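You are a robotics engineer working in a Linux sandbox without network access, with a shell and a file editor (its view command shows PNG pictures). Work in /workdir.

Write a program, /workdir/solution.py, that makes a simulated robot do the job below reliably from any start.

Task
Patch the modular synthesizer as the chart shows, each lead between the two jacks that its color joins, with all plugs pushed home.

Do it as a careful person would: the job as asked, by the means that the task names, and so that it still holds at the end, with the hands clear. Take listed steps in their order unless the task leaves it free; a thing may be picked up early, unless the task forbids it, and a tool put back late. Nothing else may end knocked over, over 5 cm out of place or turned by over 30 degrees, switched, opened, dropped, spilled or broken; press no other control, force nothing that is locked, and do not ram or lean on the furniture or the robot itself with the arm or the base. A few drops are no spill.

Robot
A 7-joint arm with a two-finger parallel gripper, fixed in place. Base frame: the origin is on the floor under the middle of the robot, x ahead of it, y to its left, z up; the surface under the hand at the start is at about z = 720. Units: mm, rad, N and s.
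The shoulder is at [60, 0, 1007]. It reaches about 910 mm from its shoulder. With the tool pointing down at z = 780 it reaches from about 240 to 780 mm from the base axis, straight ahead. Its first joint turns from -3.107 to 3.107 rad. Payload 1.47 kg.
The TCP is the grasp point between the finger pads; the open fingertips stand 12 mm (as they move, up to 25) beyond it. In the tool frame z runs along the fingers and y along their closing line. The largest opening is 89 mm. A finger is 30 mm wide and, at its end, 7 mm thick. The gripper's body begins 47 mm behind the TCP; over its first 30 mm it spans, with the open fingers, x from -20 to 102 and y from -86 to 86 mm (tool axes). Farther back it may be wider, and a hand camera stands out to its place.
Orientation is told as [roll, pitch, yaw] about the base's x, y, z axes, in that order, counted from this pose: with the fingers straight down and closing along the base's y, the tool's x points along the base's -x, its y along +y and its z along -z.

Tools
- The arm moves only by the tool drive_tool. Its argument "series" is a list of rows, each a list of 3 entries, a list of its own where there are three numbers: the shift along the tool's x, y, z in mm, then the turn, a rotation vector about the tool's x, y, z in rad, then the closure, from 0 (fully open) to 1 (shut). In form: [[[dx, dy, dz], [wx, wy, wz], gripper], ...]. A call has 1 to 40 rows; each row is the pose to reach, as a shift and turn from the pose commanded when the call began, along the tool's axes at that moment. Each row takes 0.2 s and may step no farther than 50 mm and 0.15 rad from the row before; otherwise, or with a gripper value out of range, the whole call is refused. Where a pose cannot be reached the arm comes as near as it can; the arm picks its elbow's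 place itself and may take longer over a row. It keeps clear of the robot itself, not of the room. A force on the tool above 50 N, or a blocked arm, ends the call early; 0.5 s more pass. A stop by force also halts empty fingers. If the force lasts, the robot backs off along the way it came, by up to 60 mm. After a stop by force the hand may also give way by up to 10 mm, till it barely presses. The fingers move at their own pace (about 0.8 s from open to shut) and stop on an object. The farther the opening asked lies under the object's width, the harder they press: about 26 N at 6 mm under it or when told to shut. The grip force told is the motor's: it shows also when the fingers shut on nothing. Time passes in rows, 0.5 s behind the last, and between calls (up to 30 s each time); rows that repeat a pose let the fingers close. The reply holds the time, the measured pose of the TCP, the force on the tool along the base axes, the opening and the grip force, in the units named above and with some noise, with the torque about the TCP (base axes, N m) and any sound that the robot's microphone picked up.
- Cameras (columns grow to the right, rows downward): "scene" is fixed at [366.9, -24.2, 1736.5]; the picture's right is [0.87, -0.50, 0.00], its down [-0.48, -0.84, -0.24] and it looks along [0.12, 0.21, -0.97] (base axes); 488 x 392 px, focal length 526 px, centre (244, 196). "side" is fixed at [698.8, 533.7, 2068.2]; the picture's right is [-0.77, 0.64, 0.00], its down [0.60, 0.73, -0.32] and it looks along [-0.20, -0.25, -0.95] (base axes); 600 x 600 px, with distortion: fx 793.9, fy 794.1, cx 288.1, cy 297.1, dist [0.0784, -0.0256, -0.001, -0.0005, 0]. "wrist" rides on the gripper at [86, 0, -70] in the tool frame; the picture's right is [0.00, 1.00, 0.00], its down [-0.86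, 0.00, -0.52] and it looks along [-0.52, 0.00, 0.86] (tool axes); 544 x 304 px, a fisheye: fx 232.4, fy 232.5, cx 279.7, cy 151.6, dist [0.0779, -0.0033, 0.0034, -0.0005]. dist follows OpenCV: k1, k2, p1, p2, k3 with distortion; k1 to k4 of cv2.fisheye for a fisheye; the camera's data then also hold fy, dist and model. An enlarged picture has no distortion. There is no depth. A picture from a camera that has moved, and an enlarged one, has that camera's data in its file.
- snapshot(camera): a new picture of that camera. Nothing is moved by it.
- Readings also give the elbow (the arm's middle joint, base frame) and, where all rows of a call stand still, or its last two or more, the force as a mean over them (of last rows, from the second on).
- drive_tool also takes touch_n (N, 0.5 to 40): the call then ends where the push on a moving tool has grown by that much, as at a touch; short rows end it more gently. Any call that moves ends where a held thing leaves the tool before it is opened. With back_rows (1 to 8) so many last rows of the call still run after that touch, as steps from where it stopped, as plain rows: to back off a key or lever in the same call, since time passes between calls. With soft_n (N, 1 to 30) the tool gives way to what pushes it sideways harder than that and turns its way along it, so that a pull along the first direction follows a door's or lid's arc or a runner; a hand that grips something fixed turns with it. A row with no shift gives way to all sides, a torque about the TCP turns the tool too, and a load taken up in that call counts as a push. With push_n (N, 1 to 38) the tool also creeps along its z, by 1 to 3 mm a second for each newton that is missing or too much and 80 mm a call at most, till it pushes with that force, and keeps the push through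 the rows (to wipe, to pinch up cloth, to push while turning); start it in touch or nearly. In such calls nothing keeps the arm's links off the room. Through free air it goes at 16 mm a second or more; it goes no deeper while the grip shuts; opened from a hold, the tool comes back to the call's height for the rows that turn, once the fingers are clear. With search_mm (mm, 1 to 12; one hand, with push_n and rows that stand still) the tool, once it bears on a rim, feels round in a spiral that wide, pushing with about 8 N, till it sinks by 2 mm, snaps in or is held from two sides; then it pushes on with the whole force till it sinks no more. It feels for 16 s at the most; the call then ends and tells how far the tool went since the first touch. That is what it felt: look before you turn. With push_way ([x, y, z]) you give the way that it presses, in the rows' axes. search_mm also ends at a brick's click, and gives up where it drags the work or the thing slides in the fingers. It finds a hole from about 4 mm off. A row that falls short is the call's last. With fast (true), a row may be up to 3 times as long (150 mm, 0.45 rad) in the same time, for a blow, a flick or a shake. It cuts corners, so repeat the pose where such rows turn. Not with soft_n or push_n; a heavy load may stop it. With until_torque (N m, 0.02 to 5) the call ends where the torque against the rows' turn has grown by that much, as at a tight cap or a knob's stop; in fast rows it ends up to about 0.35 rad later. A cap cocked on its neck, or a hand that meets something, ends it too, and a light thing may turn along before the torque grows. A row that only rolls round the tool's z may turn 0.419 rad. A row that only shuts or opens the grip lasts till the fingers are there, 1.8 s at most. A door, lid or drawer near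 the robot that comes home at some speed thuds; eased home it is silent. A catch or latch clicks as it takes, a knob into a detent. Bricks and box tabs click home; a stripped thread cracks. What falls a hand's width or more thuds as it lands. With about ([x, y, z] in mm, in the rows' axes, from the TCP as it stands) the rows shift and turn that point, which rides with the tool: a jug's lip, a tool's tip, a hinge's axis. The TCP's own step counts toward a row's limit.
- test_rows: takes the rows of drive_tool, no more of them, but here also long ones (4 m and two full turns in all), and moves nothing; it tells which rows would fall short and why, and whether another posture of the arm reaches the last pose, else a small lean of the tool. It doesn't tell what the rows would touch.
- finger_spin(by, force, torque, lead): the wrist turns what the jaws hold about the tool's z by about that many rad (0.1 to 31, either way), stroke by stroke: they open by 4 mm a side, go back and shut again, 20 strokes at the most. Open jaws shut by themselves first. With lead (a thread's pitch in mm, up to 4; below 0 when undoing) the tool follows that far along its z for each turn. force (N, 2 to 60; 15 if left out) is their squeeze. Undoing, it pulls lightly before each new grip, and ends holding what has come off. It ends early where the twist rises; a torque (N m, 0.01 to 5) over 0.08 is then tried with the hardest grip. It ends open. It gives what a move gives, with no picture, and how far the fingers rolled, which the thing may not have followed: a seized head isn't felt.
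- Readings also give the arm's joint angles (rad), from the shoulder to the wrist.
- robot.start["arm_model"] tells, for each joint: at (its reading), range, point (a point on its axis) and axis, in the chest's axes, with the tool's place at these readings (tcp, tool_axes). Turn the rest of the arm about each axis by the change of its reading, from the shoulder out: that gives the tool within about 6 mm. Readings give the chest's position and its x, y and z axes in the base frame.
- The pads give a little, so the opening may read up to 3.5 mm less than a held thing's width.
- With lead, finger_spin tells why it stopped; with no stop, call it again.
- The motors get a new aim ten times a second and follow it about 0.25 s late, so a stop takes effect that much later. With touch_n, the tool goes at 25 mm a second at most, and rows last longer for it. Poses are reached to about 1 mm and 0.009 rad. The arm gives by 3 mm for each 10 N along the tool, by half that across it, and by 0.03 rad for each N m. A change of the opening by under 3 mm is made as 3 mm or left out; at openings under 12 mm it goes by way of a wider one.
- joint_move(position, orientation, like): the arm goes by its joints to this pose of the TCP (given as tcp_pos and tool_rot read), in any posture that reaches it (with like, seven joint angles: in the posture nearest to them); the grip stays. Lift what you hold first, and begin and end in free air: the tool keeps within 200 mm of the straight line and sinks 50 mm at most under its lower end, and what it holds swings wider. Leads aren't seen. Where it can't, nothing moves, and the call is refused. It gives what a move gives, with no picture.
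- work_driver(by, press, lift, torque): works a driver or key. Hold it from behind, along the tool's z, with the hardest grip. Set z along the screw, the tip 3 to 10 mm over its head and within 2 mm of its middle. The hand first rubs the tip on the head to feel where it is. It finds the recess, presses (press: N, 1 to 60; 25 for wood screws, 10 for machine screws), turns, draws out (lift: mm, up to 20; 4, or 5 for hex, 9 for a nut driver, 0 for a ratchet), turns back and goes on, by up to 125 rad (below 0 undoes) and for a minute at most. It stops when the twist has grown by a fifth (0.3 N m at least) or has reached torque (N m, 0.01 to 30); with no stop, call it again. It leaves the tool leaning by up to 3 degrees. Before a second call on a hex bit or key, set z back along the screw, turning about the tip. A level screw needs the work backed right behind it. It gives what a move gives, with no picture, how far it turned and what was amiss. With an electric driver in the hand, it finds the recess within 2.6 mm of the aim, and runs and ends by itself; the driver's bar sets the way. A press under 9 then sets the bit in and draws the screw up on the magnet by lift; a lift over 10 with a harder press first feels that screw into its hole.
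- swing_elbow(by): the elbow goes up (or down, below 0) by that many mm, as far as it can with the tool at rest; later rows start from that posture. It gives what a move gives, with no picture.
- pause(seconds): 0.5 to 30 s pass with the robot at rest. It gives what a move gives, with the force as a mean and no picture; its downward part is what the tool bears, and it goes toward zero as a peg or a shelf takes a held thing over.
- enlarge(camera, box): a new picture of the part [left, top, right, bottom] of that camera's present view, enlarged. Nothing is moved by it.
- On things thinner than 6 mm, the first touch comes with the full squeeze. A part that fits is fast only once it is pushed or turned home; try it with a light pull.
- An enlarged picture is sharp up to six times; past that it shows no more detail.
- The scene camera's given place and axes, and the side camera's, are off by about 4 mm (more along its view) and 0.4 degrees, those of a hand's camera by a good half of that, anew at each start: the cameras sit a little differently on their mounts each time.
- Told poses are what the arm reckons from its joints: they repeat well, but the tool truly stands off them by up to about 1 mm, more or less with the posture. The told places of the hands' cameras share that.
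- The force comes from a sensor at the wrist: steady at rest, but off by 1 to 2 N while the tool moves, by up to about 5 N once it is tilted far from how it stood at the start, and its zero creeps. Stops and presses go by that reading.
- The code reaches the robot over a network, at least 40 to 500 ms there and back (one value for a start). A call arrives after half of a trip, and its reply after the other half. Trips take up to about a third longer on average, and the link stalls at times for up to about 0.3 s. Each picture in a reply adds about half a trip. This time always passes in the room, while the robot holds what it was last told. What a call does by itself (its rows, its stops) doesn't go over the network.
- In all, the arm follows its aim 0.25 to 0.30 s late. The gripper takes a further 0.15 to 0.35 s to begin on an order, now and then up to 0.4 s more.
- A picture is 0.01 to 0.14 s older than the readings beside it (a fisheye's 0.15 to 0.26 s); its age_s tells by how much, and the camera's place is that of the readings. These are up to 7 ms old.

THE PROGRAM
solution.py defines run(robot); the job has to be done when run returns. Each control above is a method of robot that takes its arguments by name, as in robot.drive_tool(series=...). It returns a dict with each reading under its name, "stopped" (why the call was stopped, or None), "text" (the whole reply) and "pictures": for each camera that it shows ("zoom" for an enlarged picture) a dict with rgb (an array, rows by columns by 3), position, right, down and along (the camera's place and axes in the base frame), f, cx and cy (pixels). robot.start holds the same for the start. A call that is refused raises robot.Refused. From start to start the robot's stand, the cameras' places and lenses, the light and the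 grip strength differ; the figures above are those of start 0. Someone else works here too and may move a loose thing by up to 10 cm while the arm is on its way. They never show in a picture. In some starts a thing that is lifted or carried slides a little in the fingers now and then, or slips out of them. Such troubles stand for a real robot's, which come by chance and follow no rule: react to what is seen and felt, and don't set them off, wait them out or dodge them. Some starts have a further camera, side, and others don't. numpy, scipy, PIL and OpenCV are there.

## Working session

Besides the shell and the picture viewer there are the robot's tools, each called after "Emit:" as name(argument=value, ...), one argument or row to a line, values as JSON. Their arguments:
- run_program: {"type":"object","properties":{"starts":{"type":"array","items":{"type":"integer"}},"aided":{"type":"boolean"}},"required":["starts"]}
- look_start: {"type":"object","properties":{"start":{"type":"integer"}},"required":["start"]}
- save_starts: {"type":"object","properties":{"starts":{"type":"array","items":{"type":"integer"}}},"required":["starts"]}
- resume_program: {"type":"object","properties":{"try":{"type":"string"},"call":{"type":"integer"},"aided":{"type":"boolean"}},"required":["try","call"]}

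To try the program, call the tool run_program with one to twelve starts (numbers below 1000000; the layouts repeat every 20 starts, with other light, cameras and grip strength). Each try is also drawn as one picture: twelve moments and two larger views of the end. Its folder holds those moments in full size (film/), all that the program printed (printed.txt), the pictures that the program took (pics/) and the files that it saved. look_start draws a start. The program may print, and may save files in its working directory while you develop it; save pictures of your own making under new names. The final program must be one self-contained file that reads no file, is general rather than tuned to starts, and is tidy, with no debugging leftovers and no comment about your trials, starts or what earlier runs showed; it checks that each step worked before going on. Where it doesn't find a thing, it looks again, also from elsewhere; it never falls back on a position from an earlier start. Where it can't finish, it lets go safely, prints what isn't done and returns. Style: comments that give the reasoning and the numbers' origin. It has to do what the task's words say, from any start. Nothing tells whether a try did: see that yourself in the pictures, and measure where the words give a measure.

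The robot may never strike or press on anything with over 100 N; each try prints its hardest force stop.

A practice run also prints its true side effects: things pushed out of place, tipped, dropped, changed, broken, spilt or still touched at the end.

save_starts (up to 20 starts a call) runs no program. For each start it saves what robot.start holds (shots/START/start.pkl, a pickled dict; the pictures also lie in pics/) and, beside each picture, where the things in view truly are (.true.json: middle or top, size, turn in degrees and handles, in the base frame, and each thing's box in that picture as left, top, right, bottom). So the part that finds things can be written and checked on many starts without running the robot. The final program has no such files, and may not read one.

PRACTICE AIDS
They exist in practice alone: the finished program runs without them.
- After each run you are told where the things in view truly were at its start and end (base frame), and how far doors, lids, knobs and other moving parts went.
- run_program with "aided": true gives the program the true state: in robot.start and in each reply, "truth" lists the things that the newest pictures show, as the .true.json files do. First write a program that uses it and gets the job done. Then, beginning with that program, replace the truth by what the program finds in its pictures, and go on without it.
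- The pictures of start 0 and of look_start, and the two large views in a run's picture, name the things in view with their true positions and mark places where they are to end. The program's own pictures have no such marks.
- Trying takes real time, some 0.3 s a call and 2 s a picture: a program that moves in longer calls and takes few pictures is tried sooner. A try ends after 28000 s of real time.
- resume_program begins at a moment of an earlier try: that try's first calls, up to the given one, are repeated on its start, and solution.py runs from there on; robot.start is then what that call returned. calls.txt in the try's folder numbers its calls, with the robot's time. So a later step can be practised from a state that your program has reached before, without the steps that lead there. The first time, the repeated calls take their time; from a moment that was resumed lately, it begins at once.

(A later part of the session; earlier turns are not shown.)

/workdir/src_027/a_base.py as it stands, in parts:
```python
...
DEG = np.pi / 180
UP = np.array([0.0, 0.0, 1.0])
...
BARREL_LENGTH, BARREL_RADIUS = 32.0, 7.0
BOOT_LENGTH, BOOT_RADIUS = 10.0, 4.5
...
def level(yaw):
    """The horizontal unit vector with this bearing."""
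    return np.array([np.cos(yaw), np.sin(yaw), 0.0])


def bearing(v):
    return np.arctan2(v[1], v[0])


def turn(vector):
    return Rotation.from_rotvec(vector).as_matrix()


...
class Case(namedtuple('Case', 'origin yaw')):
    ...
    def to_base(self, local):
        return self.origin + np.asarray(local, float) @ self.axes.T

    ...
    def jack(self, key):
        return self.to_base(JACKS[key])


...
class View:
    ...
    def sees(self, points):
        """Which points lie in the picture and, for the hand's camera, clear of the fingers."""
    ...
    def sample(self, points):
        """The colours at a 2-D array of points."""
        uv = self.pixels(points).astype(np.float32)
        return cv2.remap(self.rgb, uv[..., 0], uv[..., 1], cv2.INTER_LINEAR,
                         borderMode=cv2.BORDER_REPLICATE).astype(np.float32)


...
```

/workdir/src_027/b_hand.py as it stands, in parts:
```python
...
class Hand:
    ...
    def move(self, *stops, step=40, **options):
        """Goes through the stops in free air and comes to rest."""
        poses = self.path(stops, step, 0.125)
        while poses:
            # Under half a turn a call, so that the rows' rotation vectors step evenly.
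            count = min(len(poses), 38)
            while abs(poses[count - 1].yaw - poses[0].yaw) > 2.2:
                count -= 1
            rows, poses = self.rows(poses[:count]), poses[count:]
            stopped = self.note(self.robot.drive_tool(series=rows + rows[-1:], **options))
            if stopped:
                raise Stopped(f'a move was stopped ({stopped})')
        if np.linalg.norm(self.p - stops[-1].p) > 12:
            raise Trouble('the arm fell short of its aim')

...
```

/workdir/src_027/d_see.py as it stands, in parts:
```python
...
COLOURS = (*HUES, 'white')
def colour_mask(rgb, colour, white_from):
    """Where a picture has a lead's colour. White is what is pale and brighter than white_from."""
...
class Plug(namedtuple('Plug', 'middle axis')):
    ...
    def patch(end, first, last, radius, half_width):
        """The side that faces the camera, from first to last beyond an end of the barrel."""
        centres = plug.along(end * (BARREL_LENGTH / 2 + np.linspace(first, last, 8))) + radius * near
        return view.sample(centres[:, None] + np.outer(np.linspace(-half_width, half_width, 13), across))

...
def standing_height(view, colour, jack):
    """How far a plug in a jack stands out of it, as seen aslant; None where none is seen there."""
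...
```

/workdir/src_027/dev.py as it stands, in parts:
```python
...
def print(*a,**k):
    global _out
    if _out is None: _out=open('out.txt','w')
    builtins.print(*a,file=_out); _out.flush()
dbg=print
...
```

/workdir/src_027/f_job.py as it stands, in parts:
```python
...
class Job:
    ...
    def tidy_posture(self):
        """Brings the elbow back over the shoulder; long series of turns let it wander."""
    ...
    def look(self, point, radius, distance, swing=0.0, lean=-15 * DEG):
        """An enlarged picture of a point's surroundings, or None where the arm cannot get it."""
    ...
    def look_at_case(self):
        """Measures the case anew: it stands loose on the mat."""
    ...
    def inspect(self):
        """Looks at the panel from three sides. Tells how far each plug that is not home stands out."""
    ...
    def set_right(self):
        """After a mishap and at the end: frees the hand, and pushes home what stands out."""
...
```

```bash
cd /workdir && cat src/d_see.py; cat t8.py
```

```text
# ---------------------------------------------------------------- colours and the chart

HUES = {'red': 4.0, 'yellow': 47.0, 'green': 131.0, 'blue': 219.0}      # degrees
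COLOURS = (*HUES, 'white')


def colour_mask(rgb, colour, white_from):
    """Where a picture has a lead's colour. White is what is pale and brighter than white_from."""
    hue, saturation, value = np.moveaxis(cv2.cvtColor(rgb, cv2.COLOR_RGB2HSV), -1, 0)
    if colour == 'white':
        mask = (saturation < 0.22) & (value > white_from)
    else:
        # The leads' saturation is over 0.45, the bench's under 0.25; overexposure bleaches them.
        vivid = saturation > np.interp(value, [235, 252], [0.33, 0.1])
        mask = (np.abs((hue - HUES[colour] + 180) % 360 - 180) < 22) & vivid & (value > 20)
    return mask.astype(np.uint8)


def chart_sheet(case):
    """The plane in which the chart stands: behind the case, leaning back by 30 degrees."""
    return Sheet(case.to_base([0.0, 216.0, 68.0]), case.axes[:, 0],
                 case.axes @ [0.0, np.sin(30 * DEG), np.cos(30 * DEG)], (330, 190), 1.5)


def read_chart(view, case):
    """{colour: its two jacks}, or None. The chart draws each jack as a disc of its lead's colour."""
    sheet = chart_sheet(case)
    rgb, seen = view.sample(sheet.points), view.sees(sheet.points)
    if not seen.any():
        return None
    paper = np.percentile(rgb.mean(2)[seen], 95)

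    def share(mask, inner, outer):
        """How much of the ring between two radii round each cell the mask covers."""
        reach = int(outer / sheet.cell)
        radius = sheet.cell * np.hypot(*np.mgrid[-reach:reach + 1, -reach:reach + 1])
        ring = ((radius >= inner) & (radius <= outer)).astype(np.float32)
        return cv2.filter2D(mask.astype(np.float32), -1, ring / ring.sum())

    # The discs are 22 mm wide, on dark grey; the legend's squares and the room are not.
    dark_grey = seen & (rgb.max(2) < 0.7 * paper) & (np.ptp(rgb, axis=2) < 0.2 * rgb.max(2))
    on_drawing = share(dark_grey, 14, 19) > 0.55
    discs = []
    for colour in COLOURS:
        cover = share(colour_mask(rgb, colour, 0.8 * paper) & seen, 0, 9.5) * on_drawing
        for _ in range(2):
            row, col = np.unravel_index(cover.argmax(), cover.shape)
            if cover[row, col] < 0.5:                    # a drawn cord alone covers a third
                return None
            discs.append((row * sheet.cell, col * sheet.cell, colour))
            cv2.circle(cover, (int(col), int(row)), int(25 / sheet.cell), 0, -1)
    discs.sort()
    rows = [sorted(half, key=lambda disc: disc[1]) for half in (discs[:5], discs[5:])]
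    across = np.array([[disc[1] for disc in row] for row in rows])
    pitch = np.diff(across).mean()
    if np.abs(np.diff(across) - pitch).max() > 0.3 * pitch or np.abs(across[0] - across[1]).max() > 0.4 * pitch:
        return None
    return {colour: [(col, row) for col, row in JACKS if rows[row][col][2] == colour] for colour in COLOURS}


# ---------------------------------------------------------------- plugs that lie about

class Plug(namedtuple('Plug', 'middle axis')):
    """The middle of a plug's barrel and the direction of its pin."""

    def along(self, distance):
        return self.middle + np.multiply.outer(distance, self.axis)

    @property
    def tip(self):
        return self.along(BARREL_LENGTH / 2 + PIN_LENGTH)

    @property
    def angle(self):
        """Of a plug in tool axes: the lean of the hand that sets it upright."""
        return np.arctan2(self.axis[0], self.axis[2])


def silhouette(plug, eye):
    """Points on the outline of the barrel as seen from eye, and the outward direction at each."""
    ahead = (eye - plug.middle) @ plug.axis
    abeam = eye - plug.along(ahead)
    near, across = unit(abeam), unit(np.cross(plug.axis, abeam))
    graze = np.arccos(BARREL_RADIUS / np.linalg.norm(abeam))
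    points, normals = [], []
    for side in (-1, 1):
        radial = np.cos(graze) * near + side * np.sin(graze) * across
        for station in np.linspace(-13, 14, 10):
            points.append(plug.along(station) + BARREL_RADIUS * radial)
            normals.append(radial)
    for end, rounding in ((1, 0.1), (-1, 1.2)):          # the rim at the boot is rounded
        # Of an end that faces the eye the far rim shows, but not behind the pin or the boot.
        facing = end * ahead > BARREL_LENGTH / 2
        for angle in np.array([40, 47, 54, 61, 68] if facing else [5, 18, 31, 44, 57]) * DEG:
            for side in (-1, 1):
                radial = (-1 if facing else 1) * np.cos(angle) * near + side * np.sin(angle) * across
                point = plug.along(end * (BARREL_LENGTH / 2 - rounding)) + (BARREL_RADIUS - rounding) * radial
                normal = unit(np.cross(point - eye, np.cross(plug.axis, radial)))
                normal *= np.sign(normal @ (radial + end * plug.axis))
                points.append(point + rounding * normal)
                normals.append(normal)
    return np.array(points), np.array(normals)


def likeness(rgb, colour):
    """A measure that falls from a barrel to whatever is behind it, and mixes as light does."""
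    if colour == 'white':
        return rgb.mean(-1)
    return rgb @ np.cos((HUES[colour] - np.array([0, 120, 240])) * DEG)


def fit_plug(view, colour, plug, expected, hidden=None):
    """Fits a barrel to the edges round a guess. Gives the plug and the share of edges that agree.

    One picture tells little about range and slope, so expected(plug) lists what is known
    besides: (derivative by shift and turn, error, standard deviation). hidden(points)
    tells which points of the outline cannot be seen.
    """
    for reach in (3.0, 2.0, 1.2, 0.8):
        points, normals = silhouette(plug, view.position)
        if hidden:
            shown = ~hidden(points)
            points, normals = points[shown], normals[shown]
        offsets = np.arange(-reach - 0.4, reach + 0.45, 0.1)
        tangents = unit(np.cross(normals, points - view.position))
        lines = points[:, None] + offsets[:, None] * normals[:, None]
        profiles = np.mean([likeness(view.sample(lines + slide * tangents[:, None]), colour)
                            for slide in (-0.4, 0.0, 0.4)], 0)
        fall = np.maximum(-np.gradient(gaussian_filter1d(profiles, 1.5, axis=1), axis=1), 0)[:, 2:-2] + 1e-6
        peak = fall.max(1, keepdims=True)
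        near_peak = np.abs(np.arange(fall.shape[1]) - fall.argmax(1)[:, None]) < 5
        weights = np.maximum(fall - 0.6 * peak, 0) * near_peak
        edges = weights @ offsets[2:-2] / weights.sum(1)
        clear = peak[:, 0] > 0.15 * np.median(peak)
        slopes = np.hstack([normals, np.cross(points - plug.middle, normals)])
        known = [*expected(plug), (np.r_[0, 0, 0, plug.axis], 0.0, 0.01)]
        step = np.zeros(6)
        for tolerance in reach * np.array([1.0, 0.5, 0.25, 0.25]):
            weight = clear / np.sqrt(1 + ((edges - slopes @ step) / tolerance) ** 2) / 0.2
            step = np.linalg.lstsq(np.vstack([slopes * weight[:, None], [d / sd for d, _, sd in known]]),
                                   np.r_[edges * weight, [-error / sd for _, error, sd in known]], rcond=None)[0]
        plug = Plug(plug.middle + step[:3], turn(step[3:]) @ plug.axis)
    return plug, np.mean(clear & (np.abs(edges - slopes @ step) < 0.35))


def lying_at(z):
    """What to expect of a plug on a level surface; it may lie on a cord or lean on an edge."""
    return lambda plug: [(np.r_[UP, 0, 0, 0], plug.middle[2] - z, 4.0),
                         (np.r_[0, 0, 0, np.cross(plug.axis, UP)], plug.axis[2], 0.1)]


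def pin_evidence(view, plug, colour):
    """Above zero where the pin is at the end that plug says: the other has a black boot and a cord."""
    across = unit(np.cross(plug.axis, view.position - plug.middle))
    near = np.cross(across, plug.axis)

    def patch(end, first, last, radius, half_width):
        """The side that faces the camera, from first to last beyond an end of the barrel."""
        centres = plug.along(end * (BARREL_LENGTH / 2 + np.linspace(first, last, 8))) + radius * near
        return view.sample(centres[:, None] + np.outer(np.linspace(-half_width, half_width, 13), across))

    barrel = likeness(patch(1, -24, -8, 6.5, 3), colour).mean()
    shine, cord = [], []
    for end in (1, -1):
        shine.append(np.sort(patch(end, 3, 8.5, 3.2, 2.2).mean((1, 2)))[:4].mean())
        # A cord has the barrel's colour over 3 mm of its width; a pin's glint is narrower.
        cord.append(np.clip(np.sort(likeness(patch(end, 12, 17, 2, 3), colour))[:, -6].mean() / barrel, 0, 1))
    return np.log((shine[0] + 5) / (shine[1] + 5)) + 1.5 * (cord[1] - cord[0])


def find_plugs(view, colour, sheet):
    """The plugs of a colour that lie at about a level sheet's height."""
    rgb, seen = view.sample(sheet.points), view.sees(sheet.points)
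    if not seen.any():
        return []
    ground = np.median(rgb.max(2)[seen])
    whole = cv2.erode(seen.astype(np.uint8), sheet.disc(3), borderValue=0)
    plugs = []
    for white_from in ground * np.array([1.35, 1.6, 1.15, 2.1] if colour == 'white' else [0]):
        # Opening drops the cords (4 mm) and leaves the barrels (14 mm).
        mask = cv2.morphologyEx(colour_mask(rgb, colour, white_from) * seen, cv2.MORPH_OPEN, sheet.disc(5.5))
        mask &= cv2.dilate(cv2.morphologyEx(mask, cv2.MORPH_OPEN, sheet.disc(9.5)), sheet.disc(3))
        for contour in cv2.findContours(mask, cv2.RETR_EXTERNAL, cv2.CHAIN_APPROX_NONE)[0]:
            middle, size, angle = cv2.minAreaRect(contour)
            width, length = np.sort(size) * sheet.cell
            if not (10.5 < width < 23 and 19 < length < 50 and 1.3 < length / width < 3.3
                    and cv2.contourArea(contour) > 0.75 * size[0] * size[1]
                    and whole[contour[:, 0, 1], contour[:, 0, 0]].all()):
                continue
            angle = angle * DEG + (90 * DEG if size[0] < size[1] else 0)
            plug = Plug(sheet.place(middle), np.cos(angle) * sheet.ex + np.sin(angle) * sheet.ey)
            evidence = pin_evidence(view, plug, colour)
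            plug, agreed = fit_plug(view, colour, plug._replace(axis=np.copysign(1, evidence) * plug.axis),
                                    lying_at(sheet.centre[2]))
            if (agreed > 0.6 and pin_evidence(view, plug, colour) > 0.4
                    and all(np.linalg.norm(other.middle - plug.middle) > 10 for other in plugs)):
                plugs.append(plug)
    return plugs


def swung_plug(angle, x=0.4, z=13.5):
    """A plug in tool axes, at this angle from the tool's z. It turns about a point near its front."""
    axis = np.array([np.sin(angle), 0.0, np.cos(angle)])
    return Plug(np.array([x, 0.0, z]) - 10 * axis, axis)


def held_plug(view, colour, origin, axes):
    """How the swung plug sits in the tool, whose pose is given; None where its boot is not seen.

    The camera looks along the plane in which the plug turns, so the angle shows only in how
    the boot and the barrel are foreshortened.
    """
    eye = (view.position - origin) @ axes

    def sights(plug):
        """The directions of the barrel's front rim and of the boot's two ends."""
        near = np.cross([0, 1, 0], plug.axis)
        rays = plug.along(np.array([16.0, -16.2, -16.2, -26.1])) + np.outer([6.8, 6.2, 4.5, 3.0], near) - eye
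        front, rim, base, end = np.arctan2(-rays[:, 0], rays[:, 2])
        return np.array([front, max(rim, base), end])            # the rear rim may hide the boot's base

    step = 0.04 * DEG
    usual = sights(swung_plug(SWUNG_ANGLE))
    angles = np.arange(usual[0] - 9 * DEG, usual[2] + 7 * DEG, step)
    line = eye * [1, 0, 1] + 112 * np.column_stack([-np.sin(angles), 0 * angles, np.cos(angles)])

    def rise(offsets, measure):
        rgb = view.sample(origin + (line[:, None] + np.outer(offsets, [0, 1, 0])) @ axes.T)
        return np.gradient(gaussian_filter1d(measure(rgb).mean(1), 2.5))

    def edge(slope, near, within):
        peak = np.argmax(np.where(np.abs(angles - near) < within, slope, -np.inf))
        weights = np.maximum(slope - 0.5 * slope[peak], 0) * (np.abs(angles - angles[peak]) < 4.5 * step) + 1e-12
        return weights @ angles / weights.sum()

    # The boot is a black stretch of about the usual length between the barrel and the cord.
    middle = rise(np.linspace(-1.2, 1.2, 7), lambda rgb: np.log(rgb.max(-1) + 8))
    length = round((usual[2] - usual[1]) / step)
    both = np.minimum(-middle[:-length], maximum_filter1d(middle, 45)[length:])
    both[np.abs(angles[:-length] - usual[1]) > 6 * DEG] = 0
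    if both.max() < 0.01:
        return None
    rear = edge(-middle, angles[both.argmax()], 0.4 * DEG)
    coloured = rise(np.linspace(-2.5, 2.5, 9), lambda rgb: likeness(rgb, colour) / (rgb.mean(-1) + 10))
    seen = np.array([edge(coloured, rear + usual[0] - usual[1], 1.3 * DEG), rear,
                     edge(middle, rear + usual[2] - usual[1], 0.9 * DEG)])

    def errors(v):
        miss = sights(swung_plug(*v)) - seen
        slide = swung_plug(v[0]).axis[::2]
        moved = v[1:] - swung_plug(SWUNG_ANGLE).along(10.0)[::2]
        # Each over its standard deviation: the three edges, then how plugs usually end up.
        return [miss[1] / (0.2 * DEG), (miss[2] - miss[1]) / (0.06 * DEG), (miss[0] - miss[1]) / (0.13 * DEG),
                (v[0] - SWUNG_ANGLE) / (3 * DEG), moved @ slide / 2.0, moved @ [slide[1], -slide[0]] / 0.7]

    return swung_plug(*least_squares(errors, [SWUNG_ANGLE, 0.4, 13.5], loss='soft_l1', x_scale=[0.03, 1, 1]).x)


# ---------------------------------------------------------------- what is at a jack

def cords_near(view, jack):
    """The points round a free jack that cords hide from a camera straight over it."""
    sheet = level_sheet(jack, 0.0, (48, 48), 0.5)
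    rgb = view.sample(sheet.points)
    panel, white = np.percentile(rgb.max(2), [35, 98])
    mask = np.max([colour_mask(rgb, colour, (panel + white) / 2) for colour in COLOURS], 0)
    mask[np.linalg.norm(sheet.points - jack, axis=2) < NUT_RADIUS + 2.5] = 0
    # Opening drops the print (2 mm) and leaves the cords (4 mm).
    count, labels, stats, _ = cv2.connectedComponentsWithStats(cv2.morphologyEx(mask, cv2.MORPH_OPEN, sheet.disc(3)))
    large = [label for label in range(1, count) if stats[label, cv2.CC_STAT_AREA] * sheet.cell ** 2 > 45]
    return sheet.points[np.isin(labels, large)]


def standing_height(view, colour, jack):
    """How far a plug in a jack stands out of it, as seen aslant; None where none is seen there."""
    near = level(bearing(view.position - jack))
    heights = np.arange(-6, 72, 0.5)
    points = (jack + BOOT_RADIUS * near + heights[:, None, None] * UP
              + np.outer(np.linspace(-2.5, 2.5, 7), np.cross(UP, near)))
    if not view.sees(points).all():
        return None
    rgb = view.sample(points)
    coloured = colour_mask(rgb, colour, 0.55 * np.percentile(rgb.max(2), 75)).mean(1)
    # The barrel has its colour from end to end, and the boot over it has none.
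    guesses = np.arange(-5, 30, 0.5)
    scores = [coloured[(heights > low) & (heights <= low + BARREL_LENGTH)].mean()
              - coloured[(heights > low + BARREL_LENGTH) & (heights < low + BARREL_LENGTH + 6)].mean()
              for low in guesses]
    return guesses[np.argmax(scores)] if max(scores) > 0.65 else None


exec(open('/workdir/dl.py').read())
H,I=pickle.load(open('/workdir/ds27.pkl','rb'))
def sh2(view, colour, jack):
    near = level(bearing(view.position - jack))
    heights = np.arange(-6, 72, 0.5)
    points = (jack + BOOT_RADIUS * near + heights[:, None, None] * UP
              + np.outer(np.linspace(-2.0, 2.0, 7), np.cross(UP, near)))
    if not view.sees(points).all():
        return None
    rgb = view.sample(points)
    bright = np.median(rgb.max(2),1)
    coloured = colour_mask(rgb, colour, 0.55 * np.percentile(bright, 75)).mean(1)
    best,bs=None,0.0
    for low in np.arange(-5, 30, 0.5):
        top = low + BARREL_LENGTH
        barrel=(heights > low+4) & (heights <= top); end=(heights > top-3) & (heights <= top); boot=(heights > top) & (heights <= top+3)
        boot2=(heights > top+1.5) & (heights <= top+6)
        if coloured[barrel].mean()>0.7 and coloured[end].mean()>0.6 and bright[boot2].mean()<0.55*np.median(bright[barrel]):
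            s=bright[end].mean()-bright[boot].mean()
            if s>bs: best,bs=low,s
    return best
for f in (standing_height,sh2):
  E={c:[] for c in COLOURS}; N={0:0,1:0,2:0}; tot=0;big=[]
  for i,(s,pic,(c,m),T) in enumerate(I):
    v=View(pic,m,25); c=Case(*c)
    for t in T:
        ce=np.array(t['centre'])
        key=min(JACKS,key=lambda k:np.linalg.norm(c.jack(k)[:2]-ce[:2]))
        if np.linalg.norm(c.jack(key)[:2]-ce[:2])>4: continue
        col=t['name'].split()[0]; h=f(v,col,c.jack(key)); tot+=1
        if h is None: N[i%3]+=1
        else:
            E[col].append(h-(ce[2]-786))
            if abs(E[col][-1])>4.5: big.append((s,i%3,key,float(E[col][-1])))
  print(tot,N,{c:(round(np.median(e),1),round(np.std(e),1)) for c,e in E.items()}); print(len(big),big[:12])
```

```bash
cd /workdir && sed -n 1,270p src/f_job.py
```

```text
# ---------------------------------------------------------------- the job

class Job:
    def __init__(self, robot):
        self.robot = robot
        self.hand = Hand(robot)
        self.case = self.panel = self.patch = None
        self.loose = {colour: [] for colour in COLOURS}      # where lying plugs were last seen
        self.filled = {}                                     # jack: colour of the plug that stands in it
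        self.home = set()                                    # jacks whose plug is pushed home
        self.sides = {}                                      # jack: the yaw at which it got its plug
        self.taken_from = None                               # the grasp of the plug in the hand

    def on_mat(self, x, y):
        """Where the middle of a plug is that lies on the mat."""
        return self.case.to_base([x, y, BARREL_RADIUS - MAT_DEPTH])

    def gap(self, pose):
        """The least distance from the hand to anything that stands firm."""
        return min(gap_to_furniture(self.case, pose),
                   gap_to_plugs(self.case, pose, self.filled, BARREL_LENGTH + BOOT_LENGTH))

    # ---- getting about

    def route(self, pose, height=CRUISE):
        """Stops that lead to a pose over everything that stands on the bench."""
        cruise = self.case.origin[2] + height
        return [in_reach(end.at_height(max(end.p[2], cruise))) for end in (self.hand.pose, pose)] + [pose]

    def rise(self):
        """Takes the open hand up from among the cords. One that lies on a finger would pull out its plug."""
        x, y, _ = self.hand.axes.T
        for aside in (x, y, -y, -x):
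            try:
                if self.hand.p[2] < self.case.origin[2] + CARRY:
                    self.hand.move(self.route(self.hand.pose, CARRY + 15)[0], step=10, touch_n=3)
                return
            except Stopped:
                dbg('HOOKED', self.hand.force)
                self.hand.shift(-12 * UP, touch_n=3)
                self.hand.shift(35 * level(bearing(aside)), touch_n=3)
        raise Trouble('the hand is caught in a cord')

    def tidy_posture(self):
        """Brings the elbow back over the shoulder; long series of turns let it wander."""
        place = self.case.to_base([0.0, -120.0, 220.0])
        yaw = bearing(place - SHOULDER)
        orientation = Rotation.from_matrix(Pose(place, yaw, 0.0).axes @ TOOL_AT_ZERO).as_euler('xyz')
        self.rise()
        self.hand.move(self.route(self.hand.pose)[0])
        try:
            self.hand.note(self.robot.joint_move(position=place.tolist(), orientation=orientation.tolist(),
                                                 like=[yaw, 0.0, 0.0, 1.8, 0.0, 1.5, 0.0]))
        except self.robot.Refused:
            self.hand.move(*self.route(Pose(place, yaw, 0.0)))

    def look(self, point, radius, distance, swing=0.0, lean=-15 * DEG):
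        """An enlarged picture of a point's surroundings, or None where the arm cannot get it."""
        for extra in (0.0, -20 * DEG, 20 * DEG):
            pose = viewing_pose(point, distance, bearing(point - SHOULDER) + swing, lean + extra)
            if gap_to_furniture(self.case, pose) > 25 and self.hand.can_reach(*self.route(pose)):
                self.hand.move(*self.route(pose))
                return self.hand.zoom(point, radius)
        return None

    # ---- the survey

    def search_for_case(self):
        """The fixed cameras' view of the case; where the arm hides it, from other places of the arm."""
        views = [View(picture) for picture in self.robot.start['pictures'].values()]
        for swing in np.array([0, 45, -45, 80, -80, 0]) * DEG:
            case = find_case(views, TABLE_Z + PANEL_HEIGHT)
            if case:
                return case
            self.hand.move(Pose(SHOULDER + 380 * level(swing) + 60 * UP, swing, -25 * DEG))
            views = [self.hand.snapshot(), View(self.robot.snapshot(camera='scene')['pictures']['scene'])]
        raise Trouble('the synthesizer was not found')

    def survey(self):
        self.case = self.search_for_case()
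        self.hand.grip(PICK_OPENING)
        self.tidy_posture()
        sightings = []
        for swing, lean in ((-135, 25), (-70, 0), (0, -20), (70, 0), (135, 25)):
            view = self.look(self.case.to_base([0.0, -12.0, 0.0]), 135, 240, swing * DEG, lean * DEG)
            seen = sight_jacks(view, self.case, 16) if view else {}
            if len(seen) >= 4:
                sightings.append((view, seen))
                self.case, self.hand.mount, misfit = calibrate(sightings, self.case)
        if len(sightings) < 3 or misfit > 1.0:
            raise Trouble('the jacks could not be measured')
        self.panel = PanelMap([view.remounted(self.hand.mount) for view, _ in sightings], self.case)
        for swing, lean in ((0, -50), (25, -35), (-25, -35)):
            view = self.look(chart_sheet(self.case).centre, 240, 400, swing * DEG, lean * DEG)
            self.patch = view and read_chart(view, self.case)
            if self.patch:
                break
        else:
            raise Trouble('the chart could not be read')
        for x, y in ((-270, -80), (270, -80), (0, -140)):
            self.look_over(self.on_mat(x, y))

    def look_at_case(self):
        """Measures the case anew: it stands loose on the mat."""
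        for swing in (0, 60, -60):
            self.robot.label = 'overview'
            view = self.look(self.case.to_base([0.0, -10.0, 0.0]), 240, 340, swing * DEG)
            case = view and self.panel.locate(view, self.case, 115, np.arange(-24, 25, 3) * DEG)
            if case:
                dbg('case moved', np.round(self.case.to_local(case.origin)[:2], 1), round((case.yaw - self.case.yaw) / DEG, 1))
                self.case = case
                return
        raise Trouble('the synthesizer is not where it stood')

    def look_over(self, point, swing=0.0):
        """Renews the list of lying plugs round a point at the height of their axes."""
        view = self.look(point, 165, 340, swing)
        if view is None:
            return
        sheet = level_sheet(point, self.case.yaw, (240, 240), 1.0)
        for colour in COLOURS:
            found = [plug for plug in find_plugs(view, colour, sheet) if not self.is_in_jack(view, plug)
                     and abs(plug.middle[2] - self.resting_heights(plug.middle)[0]) < 25]
            unseen = [plug for plug in self.loose[colour] if not view.sees_round(plug.middle, 32)
                      and all(np.linalg.norm(plug.middle - other.middle) > 20 for other in found)]
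            self.loose[colour] = (found + unseen)[:2 - list(self.filled.values()).count(colour)]
        dbg('loose', *[f"{c[0]}({','.join(str(int(v)) for v in self.case.to_local(p.middle))};{round(wrap(bearing(p.axis) - self.case.yaw) / DEG)})" for c, l in self.loose.items() for p in l])

    def resting_heights(self, place):
        """How high the axis of a lying plug may be there: on the panel, else on the mat or the table."""
        on_panel = np.all(np.abs(self.case.to_local(place)[:2]) < CASE_HALF)
        return self.case.origin[2] + BARREL_RADIUS - np.array([0.0] if on_panel else [MAT_DEPTH, PANEL_HEIGHT])

    def is_in_jack(self, view, plug):
        sight = unit(plug.middle - view.position)
        return any(np.linalg.norm(np.cross(self.case.jack(key) + BARREL_LENGTH / 2 * UP - view.position, sight)) < 12
                   for key in self.filled)

    def find(self, colour):
        """The lying plugs of a colour, freshly seen: where they lay, else all round the case and on it."""
        places = [self.on_mat(x, y) for x, y in ((0, -140), (-270, -60), (270, -60), (-240, 80), (240, 80))]
        places += [self.case.to_base([x, 0.0, BARREL_RADIUS]) for x in (-70.0, 70.0)]
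        places += [self.on_mat(x, y) for x, y in ((0, 120), (-400, -130), (400, -130), (-180, -220), (180, -220))]
        if self.loose[colour]:
            last = np.mean([plug.middle for plug in self.loose[colour]], 0)
            places = sorted([last, *places], key=lambda place: np.linalg.norm(place - last))
        wanted = 2 - list(self.filled.values()).count(colour)
        for swing in (0, 60):
            for count, place in enumerate(places, 1):
                self.look_over(place, swing * DEG)
                if len(self.loose[colour]) >= (wanted if count < 4 else 1):
                    return self.loose[colour]
        raise Trouble(f'no loose {colour} plug is in sight')

    # ---- taking a plug

    def close_look(self, colour, plug):
        """The plug as it is seen now, from just over it."""
        view = self.hand.zoom(plug.middle, 55)
        found = find_plugs(view, colour, level_sheet(plug.middle, bearing(plug.axis), (60, 45), 0.5))
        found = [other for other in found
                 if np.linalg.norm(other.middle - plug.middle) < 22 and other.axis @ plug.axis > 0.9]
        if not found:
            raise Trouble(f'the {colour} plug is no longer where it lay')
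        seen = min(found, key=lambda other: np.linalg.norm(other.middle - plug.middle))
        dbg('close', np.round(self.case.to_local(seen.middle), 1), round(wrap(bearing(seen.axis) - self.case.yaw) / DEG, 1), round(seen.axis[2] / DEG, 1))
        over_ground = min(seen.middle[2] - self.resting_heights(seen.middle), key=abs)
        if abs(over_ground) < 6:                             # as near as its size in a picture tells
            sight = seen.middle - view.position
            seen = Plug(seen.middle - sight * over_ground / sight[2], level(bearing(seen.axis)))
        return seen

    def pick_up(self, colour, plug):
        """Looks again from over the plug, feels for the ground beside it and shuts."""
        self.hand.move(*self.route(grasp_of(plug).moved(55 * UP - 20 * plug.axis), CARRY))
        grasp = grasp_of(self.close_look(colour, plug))
        if self.gap(grasp.moved(3 * UP)) < 2.5:
            raise Trouble(f'the {colour} plug lies too near the case')
        self.hand.move(grasp.moved(25 * UP), grasp.moved(7 * UP), step=15, touch_n=8)
        self.hand.settle(grasp.moved(7 * UP), 1.0)
        self.hand.shift(-12 * UP, step=1.0, rest=0, touch_n=2.5)
        dbg('ground', round(self.hand.p[2] - grasp.p[2], 1))
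        self.hand.shift(1.0 * UP)
        self.taken_from = self.hand.pose
        self.hand.grip(0)
        if not self.hand.holds_barrel:
            self.hand.grip(PICK_OPENING)
            raise Trouble(f'the jaws did not shut on the {colour} barrel')
        self.dev('picked', colour)

    def put_back(self):
        """Lays what the hand holds where it came from, leaning so that a swung plug has least to fall."""
        pose = Pose.putting(FINGER_END, self.taken_from.p - (FINGERTIP - 45) * UP, self.taken_from.yaw, -30 * DEG)
        pose = pose if self.gap(pose.moved(-35 * UP)) > 5 else self.taken_from.moved(45 * UP)
        self.hand.shift(35 * UP, touch_n=12)
        self.haul(*self.route(pose, CARRY))
        self.hand.shift(-42 * UP, step=2.0, rest=0, touch_n=2.5)

    def haul(self, *stops):
        """Moves with a plug in the hand, slowly: a caught cord drags the case off with 8 N."""
        self.hand.move(*stops, step=30, touch_n=4)

    def swing_down(self, colour, anchor):
        """Swings the held plug pin-down on an end of the case. Tells how it then sits in the tool."""
        here = self.hand.pose
        start = min((swing_pose(self.case, end, -55.0) for end in (-1, 1)),
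                    key=lambda pose: np.linalg.norm(pose.p - here.p) + 100 * abs(cord_bend([here, pose], anchor)))
        over = start.moved(25 * UP)
        stops = [here.at_height(max(over.p[2], here.p[2] + 30)), over]
        if min(gap_to_plugs(self.case, pose, self.filled, 70) for pose in self.hand.path(stops, 20, 0.3)) < 5:
            stops = self.route(over, CARRY)
        self.haul(*stops)
        self.hand.move(start, step=25)
        self.hand.settle(start, 0.7)
        # The boot pushes the arm out and up, so the way down slants in, and is then made good.
        x, _, z = start.axes.T
        blocked = (self.hand.shift(16 * z, step=2.5, rest=0, touch_n=25)
                   or self.hand.shift(28 * z - 4 * x, step=2.0, touch_n=25))
        for _ in range(0 if blocked else 3):
            miss = (start.p + 40 * z - self.hand.p) @ start.axes
            dbg('miss', np.round(miss, 1), np.round(self.hand.force @ start.axes, 1))
            if abs(miss[0]) < 0.8 and miss[2] < 3:
                break
            self.hand.shift(np.clip(miss[0], -2, 2) * x + np.clip(miss[2] - 1.5, 0, 4) * z, step=1.5)
        self.hand.shift(10 * x, step=5, rest=0)
        self.hand.shift(-45 * z, step=15)
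        self.dev('swung', colour)
        held = self.look_at_held(colour)
        if blocked or held is None:
            raise Trouble(f'the {colour} plug did not swing down')
        return held

    def look_at_held(self, colour):
        if not self.hand.holds_barrel:
            raise Trouble(f'the {colour} plug has slipped out')
        view = self.hand.zoom(self.hand.p + self.hand.axes @ [3.0, 0.0, 14.0], 47)
        held = held_plug(view, colour, self.hand.p, self.hand.axes)
        dbg('seen', held and '({:.1f},{:.1f}) {:.1f}'.format(*held.along(10.0)[::2], held.angle / DEG))
        return held

    # ---- putting it in

    def insertion_yaw(self, held, key, wish):
        """From which side to lean in: clear of the upright plugs, within reach, and then as wished."""
        others = [other for other in self.filled if other != key]

        def deep(yaw):
            return Pose.putting(held.tip, self.case.jack(key) - 20 * UP, yaw, held.angle)

        def cost(yaw):
            pose = deep(yaw)
            gaps = [gap_to_plugs(self.case, pose, others, height) for height in (44, 80)]
            stretch = np.linalg.norm(to_wrist(pose.moved(-90 * pose.axes[:, 2])))      # as the hand leaves
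            faults = [gaps[0] < 4, abs(winding(pose)) > 166 * DEG, stretch > WRIST_REACH]
            return 1000 * sum(faults) + wish(pose) / DEG - min(gaps[1], 15)

        for yaw in sorted(self.case.yaw + np.arange(0, 360, 10) * DEG, key=cost):
            if self.hand.can_reach(*self.route(deep(yaw))):
                dbg('yaw', round(wrap(yaw - self.case.yaw) / DEG))
                return yaw
        raise Trouble(f'jack {key} is out of reach')

    def carry(self, hover, anchor, fall):
        """Brings the held plug high over its jack. A second plug lays its lead's arch to the side of fall."""
        raised, above, _ = self.route(hover, CARRY)
        places = [(3 * raised.p + above.p) / 4, above.p]     # the hand turns early, while the cord is drawn out
        if fall is not None:
            places = orbit(raised.p, hover.at_height(self.case.origin[2] + CRUISE).p + 60 * fall, anchor, fall)
        self.haul(raised, *[in_reach(hover._replace(p=place)) for place in places])
```

```bash
cd /workdir && sed -n 270,530p src/f_job.py; cat src/dev.py; cat o2.sh
```

```text
    def aim(self, colour, key, held, yaw):
        """Measures the case and the held plug once more, and stops with the pin 25 mm over the jack."""
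        self.robot.label = 'above ' + colour
        view = self.hand.snapshot()
        case = (self.panel.locate(view, self.case, 12, np.arange(-2, 3, 2) * DEG)
                or self.panel.locate(view, self.case, 115, np.arange(-24, 25, 3) * DEG))
        dbg('case', case and np.round(self.case.to_local(case.jack(key)) - JACKS[key], 1)[:2])
        self.case = case or self.case
        hover = Pose.putting(held.tip, self.case.jack(key) + 25 * UP, yaw, held.angle)
        self.haul(in_reach(hover.moved(45 * UP)), hover)
        self.dev('hover', colour)
        return self.look_at_held(colour) or held

    def wipe(self, key, held, yaw, cords):
        """Pushes a cord off the jack with the pin, from the side: under the barrel it would stop the plug."""
        jack = self.case.jack(key)

        def low(offset):
            return Pose.putting(held.tip, jack + offset + 1.5 * UP, yaw, held.angle)

        def room(way):
            offsets = (26 * way, -14 * way)
            if (min(gap_to_plugs(self.case, low(offset), self.filled, 44) for offset in offsets) < 3
                    or max(self.case.to_local(jack + offset)[1] for offset in offsets) > 24):      # the knobs
                return 0.0
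            return np.linalg.norm(cords - (jack + 26 * way), axis=1).min()

        way = max((level(angle) for angle in np.arange(0, 360, 15) * DEG), key=room)
        dbg('WIPE', round(wrap(bearing(way) - self.case.yaw) / DEG), round(room(way)))
        if room(way) > 12:
            self.haul(low(26 * way).moved(45 * UP), low(26 * way), low(-14 * way), low(0 * way).moved(1.5 * UP))

    def insert(self, colour, key, held, yaw):
        """Slides the pin in as far as it goes freely. Tells how far the plug then stands out, or None."""
        jack = self.case.jack(key)

        def tip():
            return self.hand.p + self.hand.axes @ held.tip - jack

        start = Pose.putting(held.tip, jack + min(tip()[2], 8.0) * UP, yaw, held.angle)
        self.hand.move(start, step=10, touch_n=8)
        self.hand.settle(start, 0.7)
        self.hand.shift(-(tip()[2] + 14) * UP, step=1.0, rest=0, touch_n=3)
        dbg('touch', np.round(tip() @ turn(yaw * UP), 1))
        if tip()[2] > -8:
            self.hand.press(6, 1.0)
        if tip()[2] > -5:
            self.dev('touch', colour)
            self.hand.shift(np.zeros(3), rest=2, push_n=8, search_mm=7, push_way=(-UP @ self.hand.axes).tolist())
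            dbg('search', np.round(tip() @ turn(yaw * UP), 1))
        if tip()[2] > -5:
            return None
        # A pin that leans by over 4 degrees binds. Where the hand found the hole tells to which side.
        off = tip() @ level(yaw)
        for by in np.copysign(DEG, -off) * np.array([0.0, np.clip(abs(off) / 0.55, 4, 12), 4.0, -14.0]):
            if by:
                dbg('RELEAN', round(by / DEG))
                self.hand.press(1, 0.6)
                mouth = (jack - self.hand.p) @ self.hand.axes
                self.hand.move(Pose.putting(mouth, jack, self.hand.pose.yaw, self.hand.pose.lean + by))
                held = swung_plug(held.angle + by, *held.along(10.0)[::2])
            for force in (8, 14):
                self.hand.press(force, 1.6)
                dbg('deep', np.round(tip() @ turn(yaw * UP), 1))
                if tip()[2] < -16 and self.hand.holds_barrel:
                    self.hand.press(2, 0.8)
                    self.dev('in', colour)
                    return PIN_LENGTH + tip()[2]
        return None

    def push_home(self, colour, key, height):
        """Shuts on the boot and presses on the top of the barrel: the pads' friction gives only 20 N.

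        The hand keeps its lean, so that the cord leaves the jaws low down and is not caught.
        """
        jack, heard = self.case.jack(key), len(self.hand.heard)
        for _ in range(4):
            self.hand.grip(PICK_OPENING)
            self.hand.move(self.boot_pose(key, height), step=10, touch_n=6)
            self.hand.grip(0)
            dbg('boot', self.hand.width)
            if 5 < self.hand.width < 11:
                break
            height += np.copysign(3.5, self.hand.width - 8)  # it was the barrel, or the cord
        self.dev('boot', colour)
        if 5 < self.hand.width < 11:
            for force in (8, 22, 30, 38):
                self.hand.press(force, 2.0)
                height = (self.hand.p + self.hand.axes @ SHOULDER_GRIP - jack)[2] + 1.5 - BARREL_LENGTH
                dbg('push', force, round(height, 1), self.hand.heard[heard:])
                if 'snap' in self.hand.heard[heard:] or not -5 < height < (16 if force > 8 else 28):
                    break
            self.hand.press(2, 1.6)
        self.hand.grip(PICK_OPENING)
        self.hand.shift(-60 * self.hand.axes[:, 2], step=5, rest=0, touch_n=3)
        self.dev('home', colour)
        self.rise()
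        if not self.hand.heard[heard:].endswith('snap'):
            raise Trouble(f'the {colour} plug did not snap into jack {key}')
        self.home.add(key)

    def boot_pose(self, key, height):
        return Pose.putting(SHOULDER_GRIP, self.case.jack(key) + (height + BARREL_LENGTH) * UP,
                            self.sides[key], SWUNG_ANGLE)

    # ---- one plug, from the mat to its jack

    def plug_one(self, colour):
        self.tidy_posture()
        self.look_at_case()
        # The inner plug goes first, and to the farther jack if the cord allows: that leaves it untwisted.
        plugs = sorted(self.find(colour), key=lambda plug: (self.gap(grasp_of(plug).moved(3 * UP)) < 2.5,
                                                            np.linalg.norm(plug.middle - self.case.origin)))
        plug, other = plugs[0], plugs[-1]
        free = sorted((key for key in self.patch[colour] if key not in self.filled),
                      key=lambda key: np.linalg.norm(self.case.jack(key) - other.middle))
        key = free[-1] if np.linalg.norm(self.case.jack(free[-1]) - other.middle) < CORD_LENGTH - 45 else free[0]
        anchor, fall = other.along(-80.0), None              # where the cord has to go from the hand
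        if len(free) == 1:
            anchor = self.case.jack(next(mate for mate in self.patch[colour] if mate != key))
            fall = unit(np.cross(UP, anchor - self.case.jack(key)))
            fall *= np.sign(fall @ self.case.axes[:, 1]) or 1
        dbg('=====', colour, key)
        self.robot.label = 'jack'
        view = self.look(self.case.jack(key), 70, 300)
        cords = cords_near(view, self.case.jack(key)) if view else np.zeros((0, 3))
        crossed = (np.linalg.norm(cords - self.case.jack(key), axis=1) < 12).any()

        self.pick_up(colour, plug)
        self.loose[colour] = [lying for lying in self.loose[colour] if lying is not plug]
        trail = [self.hand.pose]
        held = self.swing_down(colour, anchor)
        trail.append(self.hand.pose)

        def wish(pose):
            """The cord should not be wound round the hand, and should leave it on the side of the fall."""
            bend = abs(cord_bend([*trail, pose], anchor))
            return bend if fall is None else abs(wrap(pose.yaw - bearing(-fall))) + 3 * max(bend - 105 * DEG, 0)

        yaw = self.sides[key] = self.insertion_yaw(held, key, wish)
        self.carry(Pose.putting(held.tip, self.case.jack(key) + 25 * UP, yaw, held.angle), anchor, fall)
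        for _ in range(2):
            held = self.aim(colour, key, held, yaw)
            if crossed:
                self.wipe(key, held, yaw, cords)
            height = self.insert(colour, key, held, yaw)
            if height is not None:
                self.filled[key] = colour
                return self.push_home(colour, key, height)
            self.hand.shift(30 * UP, step=3, touch_n=15)
            self.haul(self.route(self.hand.pose, CARRY)[0])
        raise Trouble(f'the {colour} plug did not go into jack {key}')

    # ---- the whole

    def inspect(self):
        """Looks at the panel from three sides. Tells how far each plug that is not home stands out."""
        self.tidy_posture()
        self.look_at_case()
        seen = {key: [] for key in self.sides}
        colours = {key: colour for colour in COLOURS for key in self.patch[colour]}
        for swing, lean in ((-135, 25), (0, -50), (135, 25)):
            self.robot.label = 'inspect'
            view = self.look(self.case.to_base([0.0, -12.0, 20.0]), 160, 300, swing * DEG, lean * DEG)
            for key in seen if view else ():
                seen[key].append(standing_height(view, colours[key], self.case.jack(key)))
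        dbg('INSPECT', seen)
        out = {}
        for key, heights in seen.items():
            heights = [height for height in heights if height is not None]
            self.filled.pop(key, None)
            if heights or (key in self.home and 'pop' not in self.hand.heard):
                self.filled[key] = colours[key]
            # Seen to about 1.5 mm; a plug that has come loose stands out by 10.
            if heights and (np.median(heights) > 6 or key not in self.home):
                out[key] = np.median(heights)
        self.home = {key for key in self.home if key in self.filled and key not in out}
        self.hand.heard = ''
        return out

    def set_right(self):
        """After a mishap and at the end: frees the hand, and pushes home what stands out."""
        if self.hand.closure == 1 and self.hand.width > 2:
            try:
                self.put_back()
            except Trouble as trouble:
                print(trouble)
        self.hand.grip(PICK_OPENING)
        for key, height in self.inspect().items():
            near = self.boot_pose(key, height)
            near = near.moved(25 * level(near.yaw) + 25 * UP)
            self.hand.move(*self.route(near.moved(50 * UP)))
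            self.hand.move(near, touch_n=4)
            self.push_home(self.filled[key], key, height)

    def order(self):
        """From the back to the front and from left to right, so that the arches fall behind the work."""
        def rank(colour):
            x, y, _ = np.mean([JACKS[key] for key in self.patch[colour]], 0)
            return -y, x

        return sorted(COLOURS, key=rank)

    def patch_all(self):
        """Works through the leads. One that keeps failing is left until the others are done."""
        failures = dict.fromkeys(COLOURS, 0)
        in_doubt, checked, mishaps = False, False, 0
        while mishaps < 12:
            waiting = [colour for colour in self.order() if not self.filled.keys() >= set(self.patch[colour])]
            colour = min(waiting, key=lambda colour: failures[colour] // 3, default=None)
            try:
                if in_doubt or 'pop' in self.hand.heard or (colour is None and not checked):
                    colour, in_doubt = None, False
                    self.set_right()
                    checked = True
                elif colour is None:
                    return
                else:
                    checked = False
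                    self.plug_one(colour)
            except (Trouble, self.robot.Refused) as trouble:
                print(f'Trying again: {trouble}.')
                in_doubt, mishaps = True, mishaps + 1
                if colour:
                    failures[colour] += 1

    def leave(self):
        """Lets go and takes the hand up, away from the synthesizer."""
        self.hand.grip(PICK_OPENING)
        if self.case:
            self.tidy_posture()

    def unfinished(self):
        if self.patch is None:
            return ['every plug']
        return [f'the {colour} plug for jack {key}' for colour in COLOURS for key in self.patch[colour]
                if key not in self.home]


def run(robot):
    job = Job(robot)
    robot.job = job
    for step in (job.survey, job.patch_all):
        try:
            step()
        except (Trouble, robot.Refused) as trouble:
            print(f'Giving up: {trouble}.')
            break
    try:
        job.leave()
    except (Trouble, robot.Refused) as trouble:
        print(f'The hand could not withdraw: {trouble}.')
    left = job.unfinished()
    print('Not done: ' + ', '.join(left) + '.' if left else 'All ten plugs are home.')
import pickle, time, traceback, builtins, sys
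_out=None
def print(*a,**k):
    global _out
    if _out is None: _out=open('out.txt','w')
    builtins.print(*a,file=_out); _out.flush()
dbg=print
body=run
np.set_printoptions(precision=2,suppress=True,linewidth=200)
class Spy:
    """dev only: logs calls"""
    def __init__(s, robot):
        s._r=robot; s.start=robot.start; s.Refused=robot.Refused; s.n=0; s.log=[]; s.lastp=None; s.job=None; s.label=None
    def __getattr__(s,name):
        f=getattr(s._r,name)
        def g(**k):
            s.n+=1
            try: r=f(**k)
            except s.Refused as e:
                print(f'   #{s.n} {name} REFUSED {e}'); raise
            s.last=r
            if name in('snapshot','enlarge'):
                s.log.append((s.n,name,k,r['pictures'],dict(s.lastp or {},truth=r.get('truth'),label=s.label or sys._getframe(2).f_code.co_name))); s.label=None
                print(f'   #{s.n} {name} pic{len(s.log)-1} {sys._getframe(2).f_code.co_name}')
            elif name=='test_rows':
                print(f"   #{s.n} test {str(r.get('would fall short'))[:150]}")
            else:
                s.lastp={a:b for a,b in r.items() if a not in('pictures','text')}
                p=np.array(r['tcp_pos'])
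                if s.job is not None and s.job.case is not None: p=s.job.case.to_local(p)
                print(f"   #{s.n} {sys._getframe(1).f_code.co_name} n={len(k.get('series',[]))} {({a:b for a,b in k.items() if a not in ('series','position','orientation','like')} or '')} t={r['t']} p={np.round(p,1)} F={np.round(r.get('mean force',r['wrist_force']),1)} w={r['grip_width']} q={np.round(r['joint angles'],1)} {r.get('heard','')} {(r['stopped'] or '')[:70]}")
            return r
        return g
def run(robot):
    spy=Spy(robot)
    try: body(spy)
    except Exception:
        print(traceback.format_exc()); builtins.print(traceback.format_exc()[-300:])
    finally:
        pickle.dump(spy.log,open('log.pkl','wb'))
        if spy.job is not None and spy.job.case is not None: pickle.dump((tuple(spy.job.case),spy.job.hand.mount),open('cal.pkl','wb'))

def _dev(job,label,colour):
    hand=job.hand; robot=job.robot
    if label in ('picked','swung','hover','boot','in') and not robot.start.get('truth'): return
    if label in ('picked','swung','boot'): return
    robot.label=label+' '+colour; job.true_held=None
    hand.zoom(hand.p+hand.axes@([3,0,14] if label!='home' else [-7,0,95]),47)
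    for t in robot.last.get('truth',[]):
        if colour in t['name'] and 'plug' in t['name']:
            m=(np.array(t['centre'])-hand.p)@hand.axes
            if label in('home','boot'):
                if np.linalg.norm(m)<(60 if label=='boot' else 135) and abs(m[1])<15 and m[0]<15: print('T',label,t['centre'][2],t['tilt'])
            elif np.linalg.norm(m)<40:
                lean=hand.pose.lean/DEG
                ang=min((lean+t['tilt'],lean-t['tilt']),key=lambda a:abs(a-job.guess)) if label!='picked' else 90
                if label=='swung': ang=lean+t['tilt']
                job.guess=ang
                print(f"T {label} ({m[0]:.1f},{m[2]:.1f}) {ang:.0f}")
                ax=np.array([np.sin(ang*DEG),0,np.cos(ang*DEG)])
                job.true_held=Plug(m*[1,0,1]-10*ax,ax)
Job.dev=_dev; Job.guess=23
#!/bin/bash
# o2.sh run [starts]: one line per plug
r=$1; shift
for d in $(ls -d /workdir/runs/${r}_start*); do
 s=${d##*start}; if [ -n "$1" ] && [[ ! " $* " =~ " $s " ]]; then continue; fi
 echo "--- $s"; /workdir/o.sh ${r}_start$s 300 | grep -v -e ^loose -e ^case -e ^miss -e '^T in' | sed 's/np.float64//g' | tr '\n' '|' | sed 's/=====/\n==/g; s/  */ /g; s/\[ /[/g; s/ \]/]/g'; echo; done
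```

```bash
cd /workdir && python3 - <<'EOF'
import re
p='src/d_see.py'; s=open(p).read()
i=s.index('def standing_height')
s=s[:i]+'''def standing_height(view, colour, jack):
    """How far a plug in a jack stands out of it, as seen aslant; None where none is seen there."""
    near = level(bearing(view.position - jack))
    heights = np.arange(-6, 72, 0.5)
    points = (jack + BOOT_RADIUS * near + heights[:, None, None] * UP
              + np.outer(np.linspace(-2.0, 2.0, 7), np.cross(UP, near)))
    if not view.sees(points).all():
        return None
    rgb = view.sample(points)
    bright = np.median(rgb.max(2), 1)
    coloured = colour_mask(rgb, colour, 0.55 * np.percentile(bright, 75)).mean(1)

    def mean(values, top, first, last):
        return values[(heights > top + first) & (heights <= top + last)].mean()

    # The barrel has its colour from end to end, and its top is a sharp edge against the black boot.
    tops = [top for top in np.arange(-5, 30, 0.5) + BARREL_LENGTH
            if mean(coloured, top, -28, 0) > 0.7 and mean(coloured, top, -3, 0) > 0.6
            and mean(bright, top, 1.5, 6) < 0.55 * mean(bright, top, -28, 0)]
    if not tops:
        return None
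    return max(tops, key=lambda top: mean(bright, top, -3, 0) - mean(bright, top, 0, 3)) - BARREL_LENGTH


'''
open(p,'w').write(s)

p='src/b_hand.py'; s=open(p).read()
s=s.replace('''            count = min(len(poses), 38)
            while abs(poses[count - 1].yaw - poses[0].yaw) > 2.2:
                count -= 1
            rows, poses = self.rows(poses[:count]), poses[count:]
''','''            count = min(len(poses), 35)
            while abs(poses[count - 1].yaw - poses[0].yaw) > 2.2:
                count -= 1
            rows, poses = self.rows(poses[:count]), poses[count:]
            # A hand that has given way may stand askew, which lengthens the first turn.
            first = np.array(rows[0][1])
            shares = np.linspace(0, 1, int(np.linalg.norm(first) / 0.145) + 2)[1:-1]
            rows = [[[0.0, 0.0, 0.0], (share * first).tolist(), self.closure] for share in shares] + rows
''')
open(p,'w').write(s)

p='src/f_job.py'; s=open(p).read()
i=s.index('    def inspect(self):'); j=s.index('    def set_right(self):')
s=s[:i]+'''    def inspect(self):
        """Looks at the panel from four sides. Tells how far each plug that is not home stands out."""
        self.tidy_posture()
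        self.look_at_case()
        seen = {key: [] for key in self.sides}
        colours = {key: colour for colour in COLOURS for key in self.patch[colour]}
        for swing in (-150, -90, 90, 150) if seen else ():
            self.robot.label = 'inspect'
            view = self.look(self.case.to_base([0.0, -12.0, 20.0]), 160, 300, swing * DEG, 25 * DEG)
            for key in seen if view else ():
                seen[key].append(standing_height(view, colours[key], self.case.jack(key)))
        dbg('INSPECT', seen)
        undisturbed, self.hand.heard = 'pop' not in self.hand.heard, ''
        out = {}
        for key, heights in seen.items():
            # Each is good to 1 mm, but a cord across the view may add to one. A loose plug stands 10 mm out.
            heights = sorted(height for height in heights if height is not None)
            if key in self.home and undisturbed:
                home = sum(height > 6 for height in heights) < max(2, len(heights) - 1)
            else:
                home = bool(heights) and heights[(len(heights) - 1) // 2] < 2.5
            self.home.discard(key)
            self.filled.pop(key, None)
            if home or heights:
                self.filled[key] = colours[key]
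            if home:
                self.home.add(key)
            elif heights:
                out[key] = np.median(heights)
        return out

'''+s[j:]
open(p,'w').write(s)
EOF
cat > fin.py <<'EOF'
# builds the final program from src/
import glob,re
s=''.join(open(f).read() for f in sorted(glob.glob('/workdir/src/[a-z]_*.py')))
s=''.join(l for l in s.splitlines(True) if not re.match(r'\s*(dbg\(|self\.dev\(|self\.robot\.label|robot\.job = )',l))
open('/workdir/final.py','w').write(s.rstrip()+'\n')
compile(s,'final','exec')
print(len(s.splitlines()),'lines; long:',[i+1 for i,l in enumerate(s.splitlines()) if len(l)>120])
EOF
python3 fin.py; ./b.sh; sed -i 's/for f in (standing_height,sh2)/for f in (standing_height,)/' t8.py; cat dl.py | head -20; python3 t8.py
```

```text
1369 lines; long: [803]
import glob,pickle,sys
for f in sorted(glob.glob('/workdir/src/[a-z]_*.py')): exec(compile(open(f).read(),f,'exec'))
from mk import mont
def pics(run):
    log=pickle.load(open(rdir(run)+'/log.pkl','rb'))
    return [dict(list(l[3].values())[0],n=l[0],reading=l[4]) for l in log]
def show(ims,nc,sc=1,names=None,out='/workdir/v/a.png'):
    ims=[np.clip(i,0,255).astype(np.uint8) for i in ims]
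    ims=[(np.dstack([i]*3) if i.ndim==2 else i[...,::-1]).copy() for i in ims]
    ims=[cv2.resize(i,None,fx=sc,fy=sc,interpolation=cv2.INTER_AREA if sc<1 else cv2.INTER_CUBIC) for i in ims]
    cv2.imwrite(out,mont(ims,nc,[str(n) for n in (names or range(len(ims)))]))
np.set_printoptions(precision=2,suppress=True,linewidth=200)

def load(run):
    d=rdir(run)
    c,m=pickle.load(open(d+'/cal.pkl','rb'))
    P=pics(run)
    return Case(*c),[View(p,m,p['reading']['grip_width']) for p in P]
def tool(v):
    r=v.picture['reading']; return np.array(r['tcp_pos']),Rotation.from_euler('xyz',r['tool_rot']).as_matrix()@TOOL_AT_ZERO
444 {0: 38, 1: 10, 2: 38} {'red': (np.float64(0.0), np.float64(0.7)), 'yellow': (np.float64(0.0), np.float64(0.7)), 'green': (np.float64(0.0), np.float64(0.8)), 'blue': (np.float64(0.0), np.float64(1.0)), 'white': (np.float64(0.2), np.float64(0.9))}
1 [(15, 1, (4, 1), 5.0)]
```

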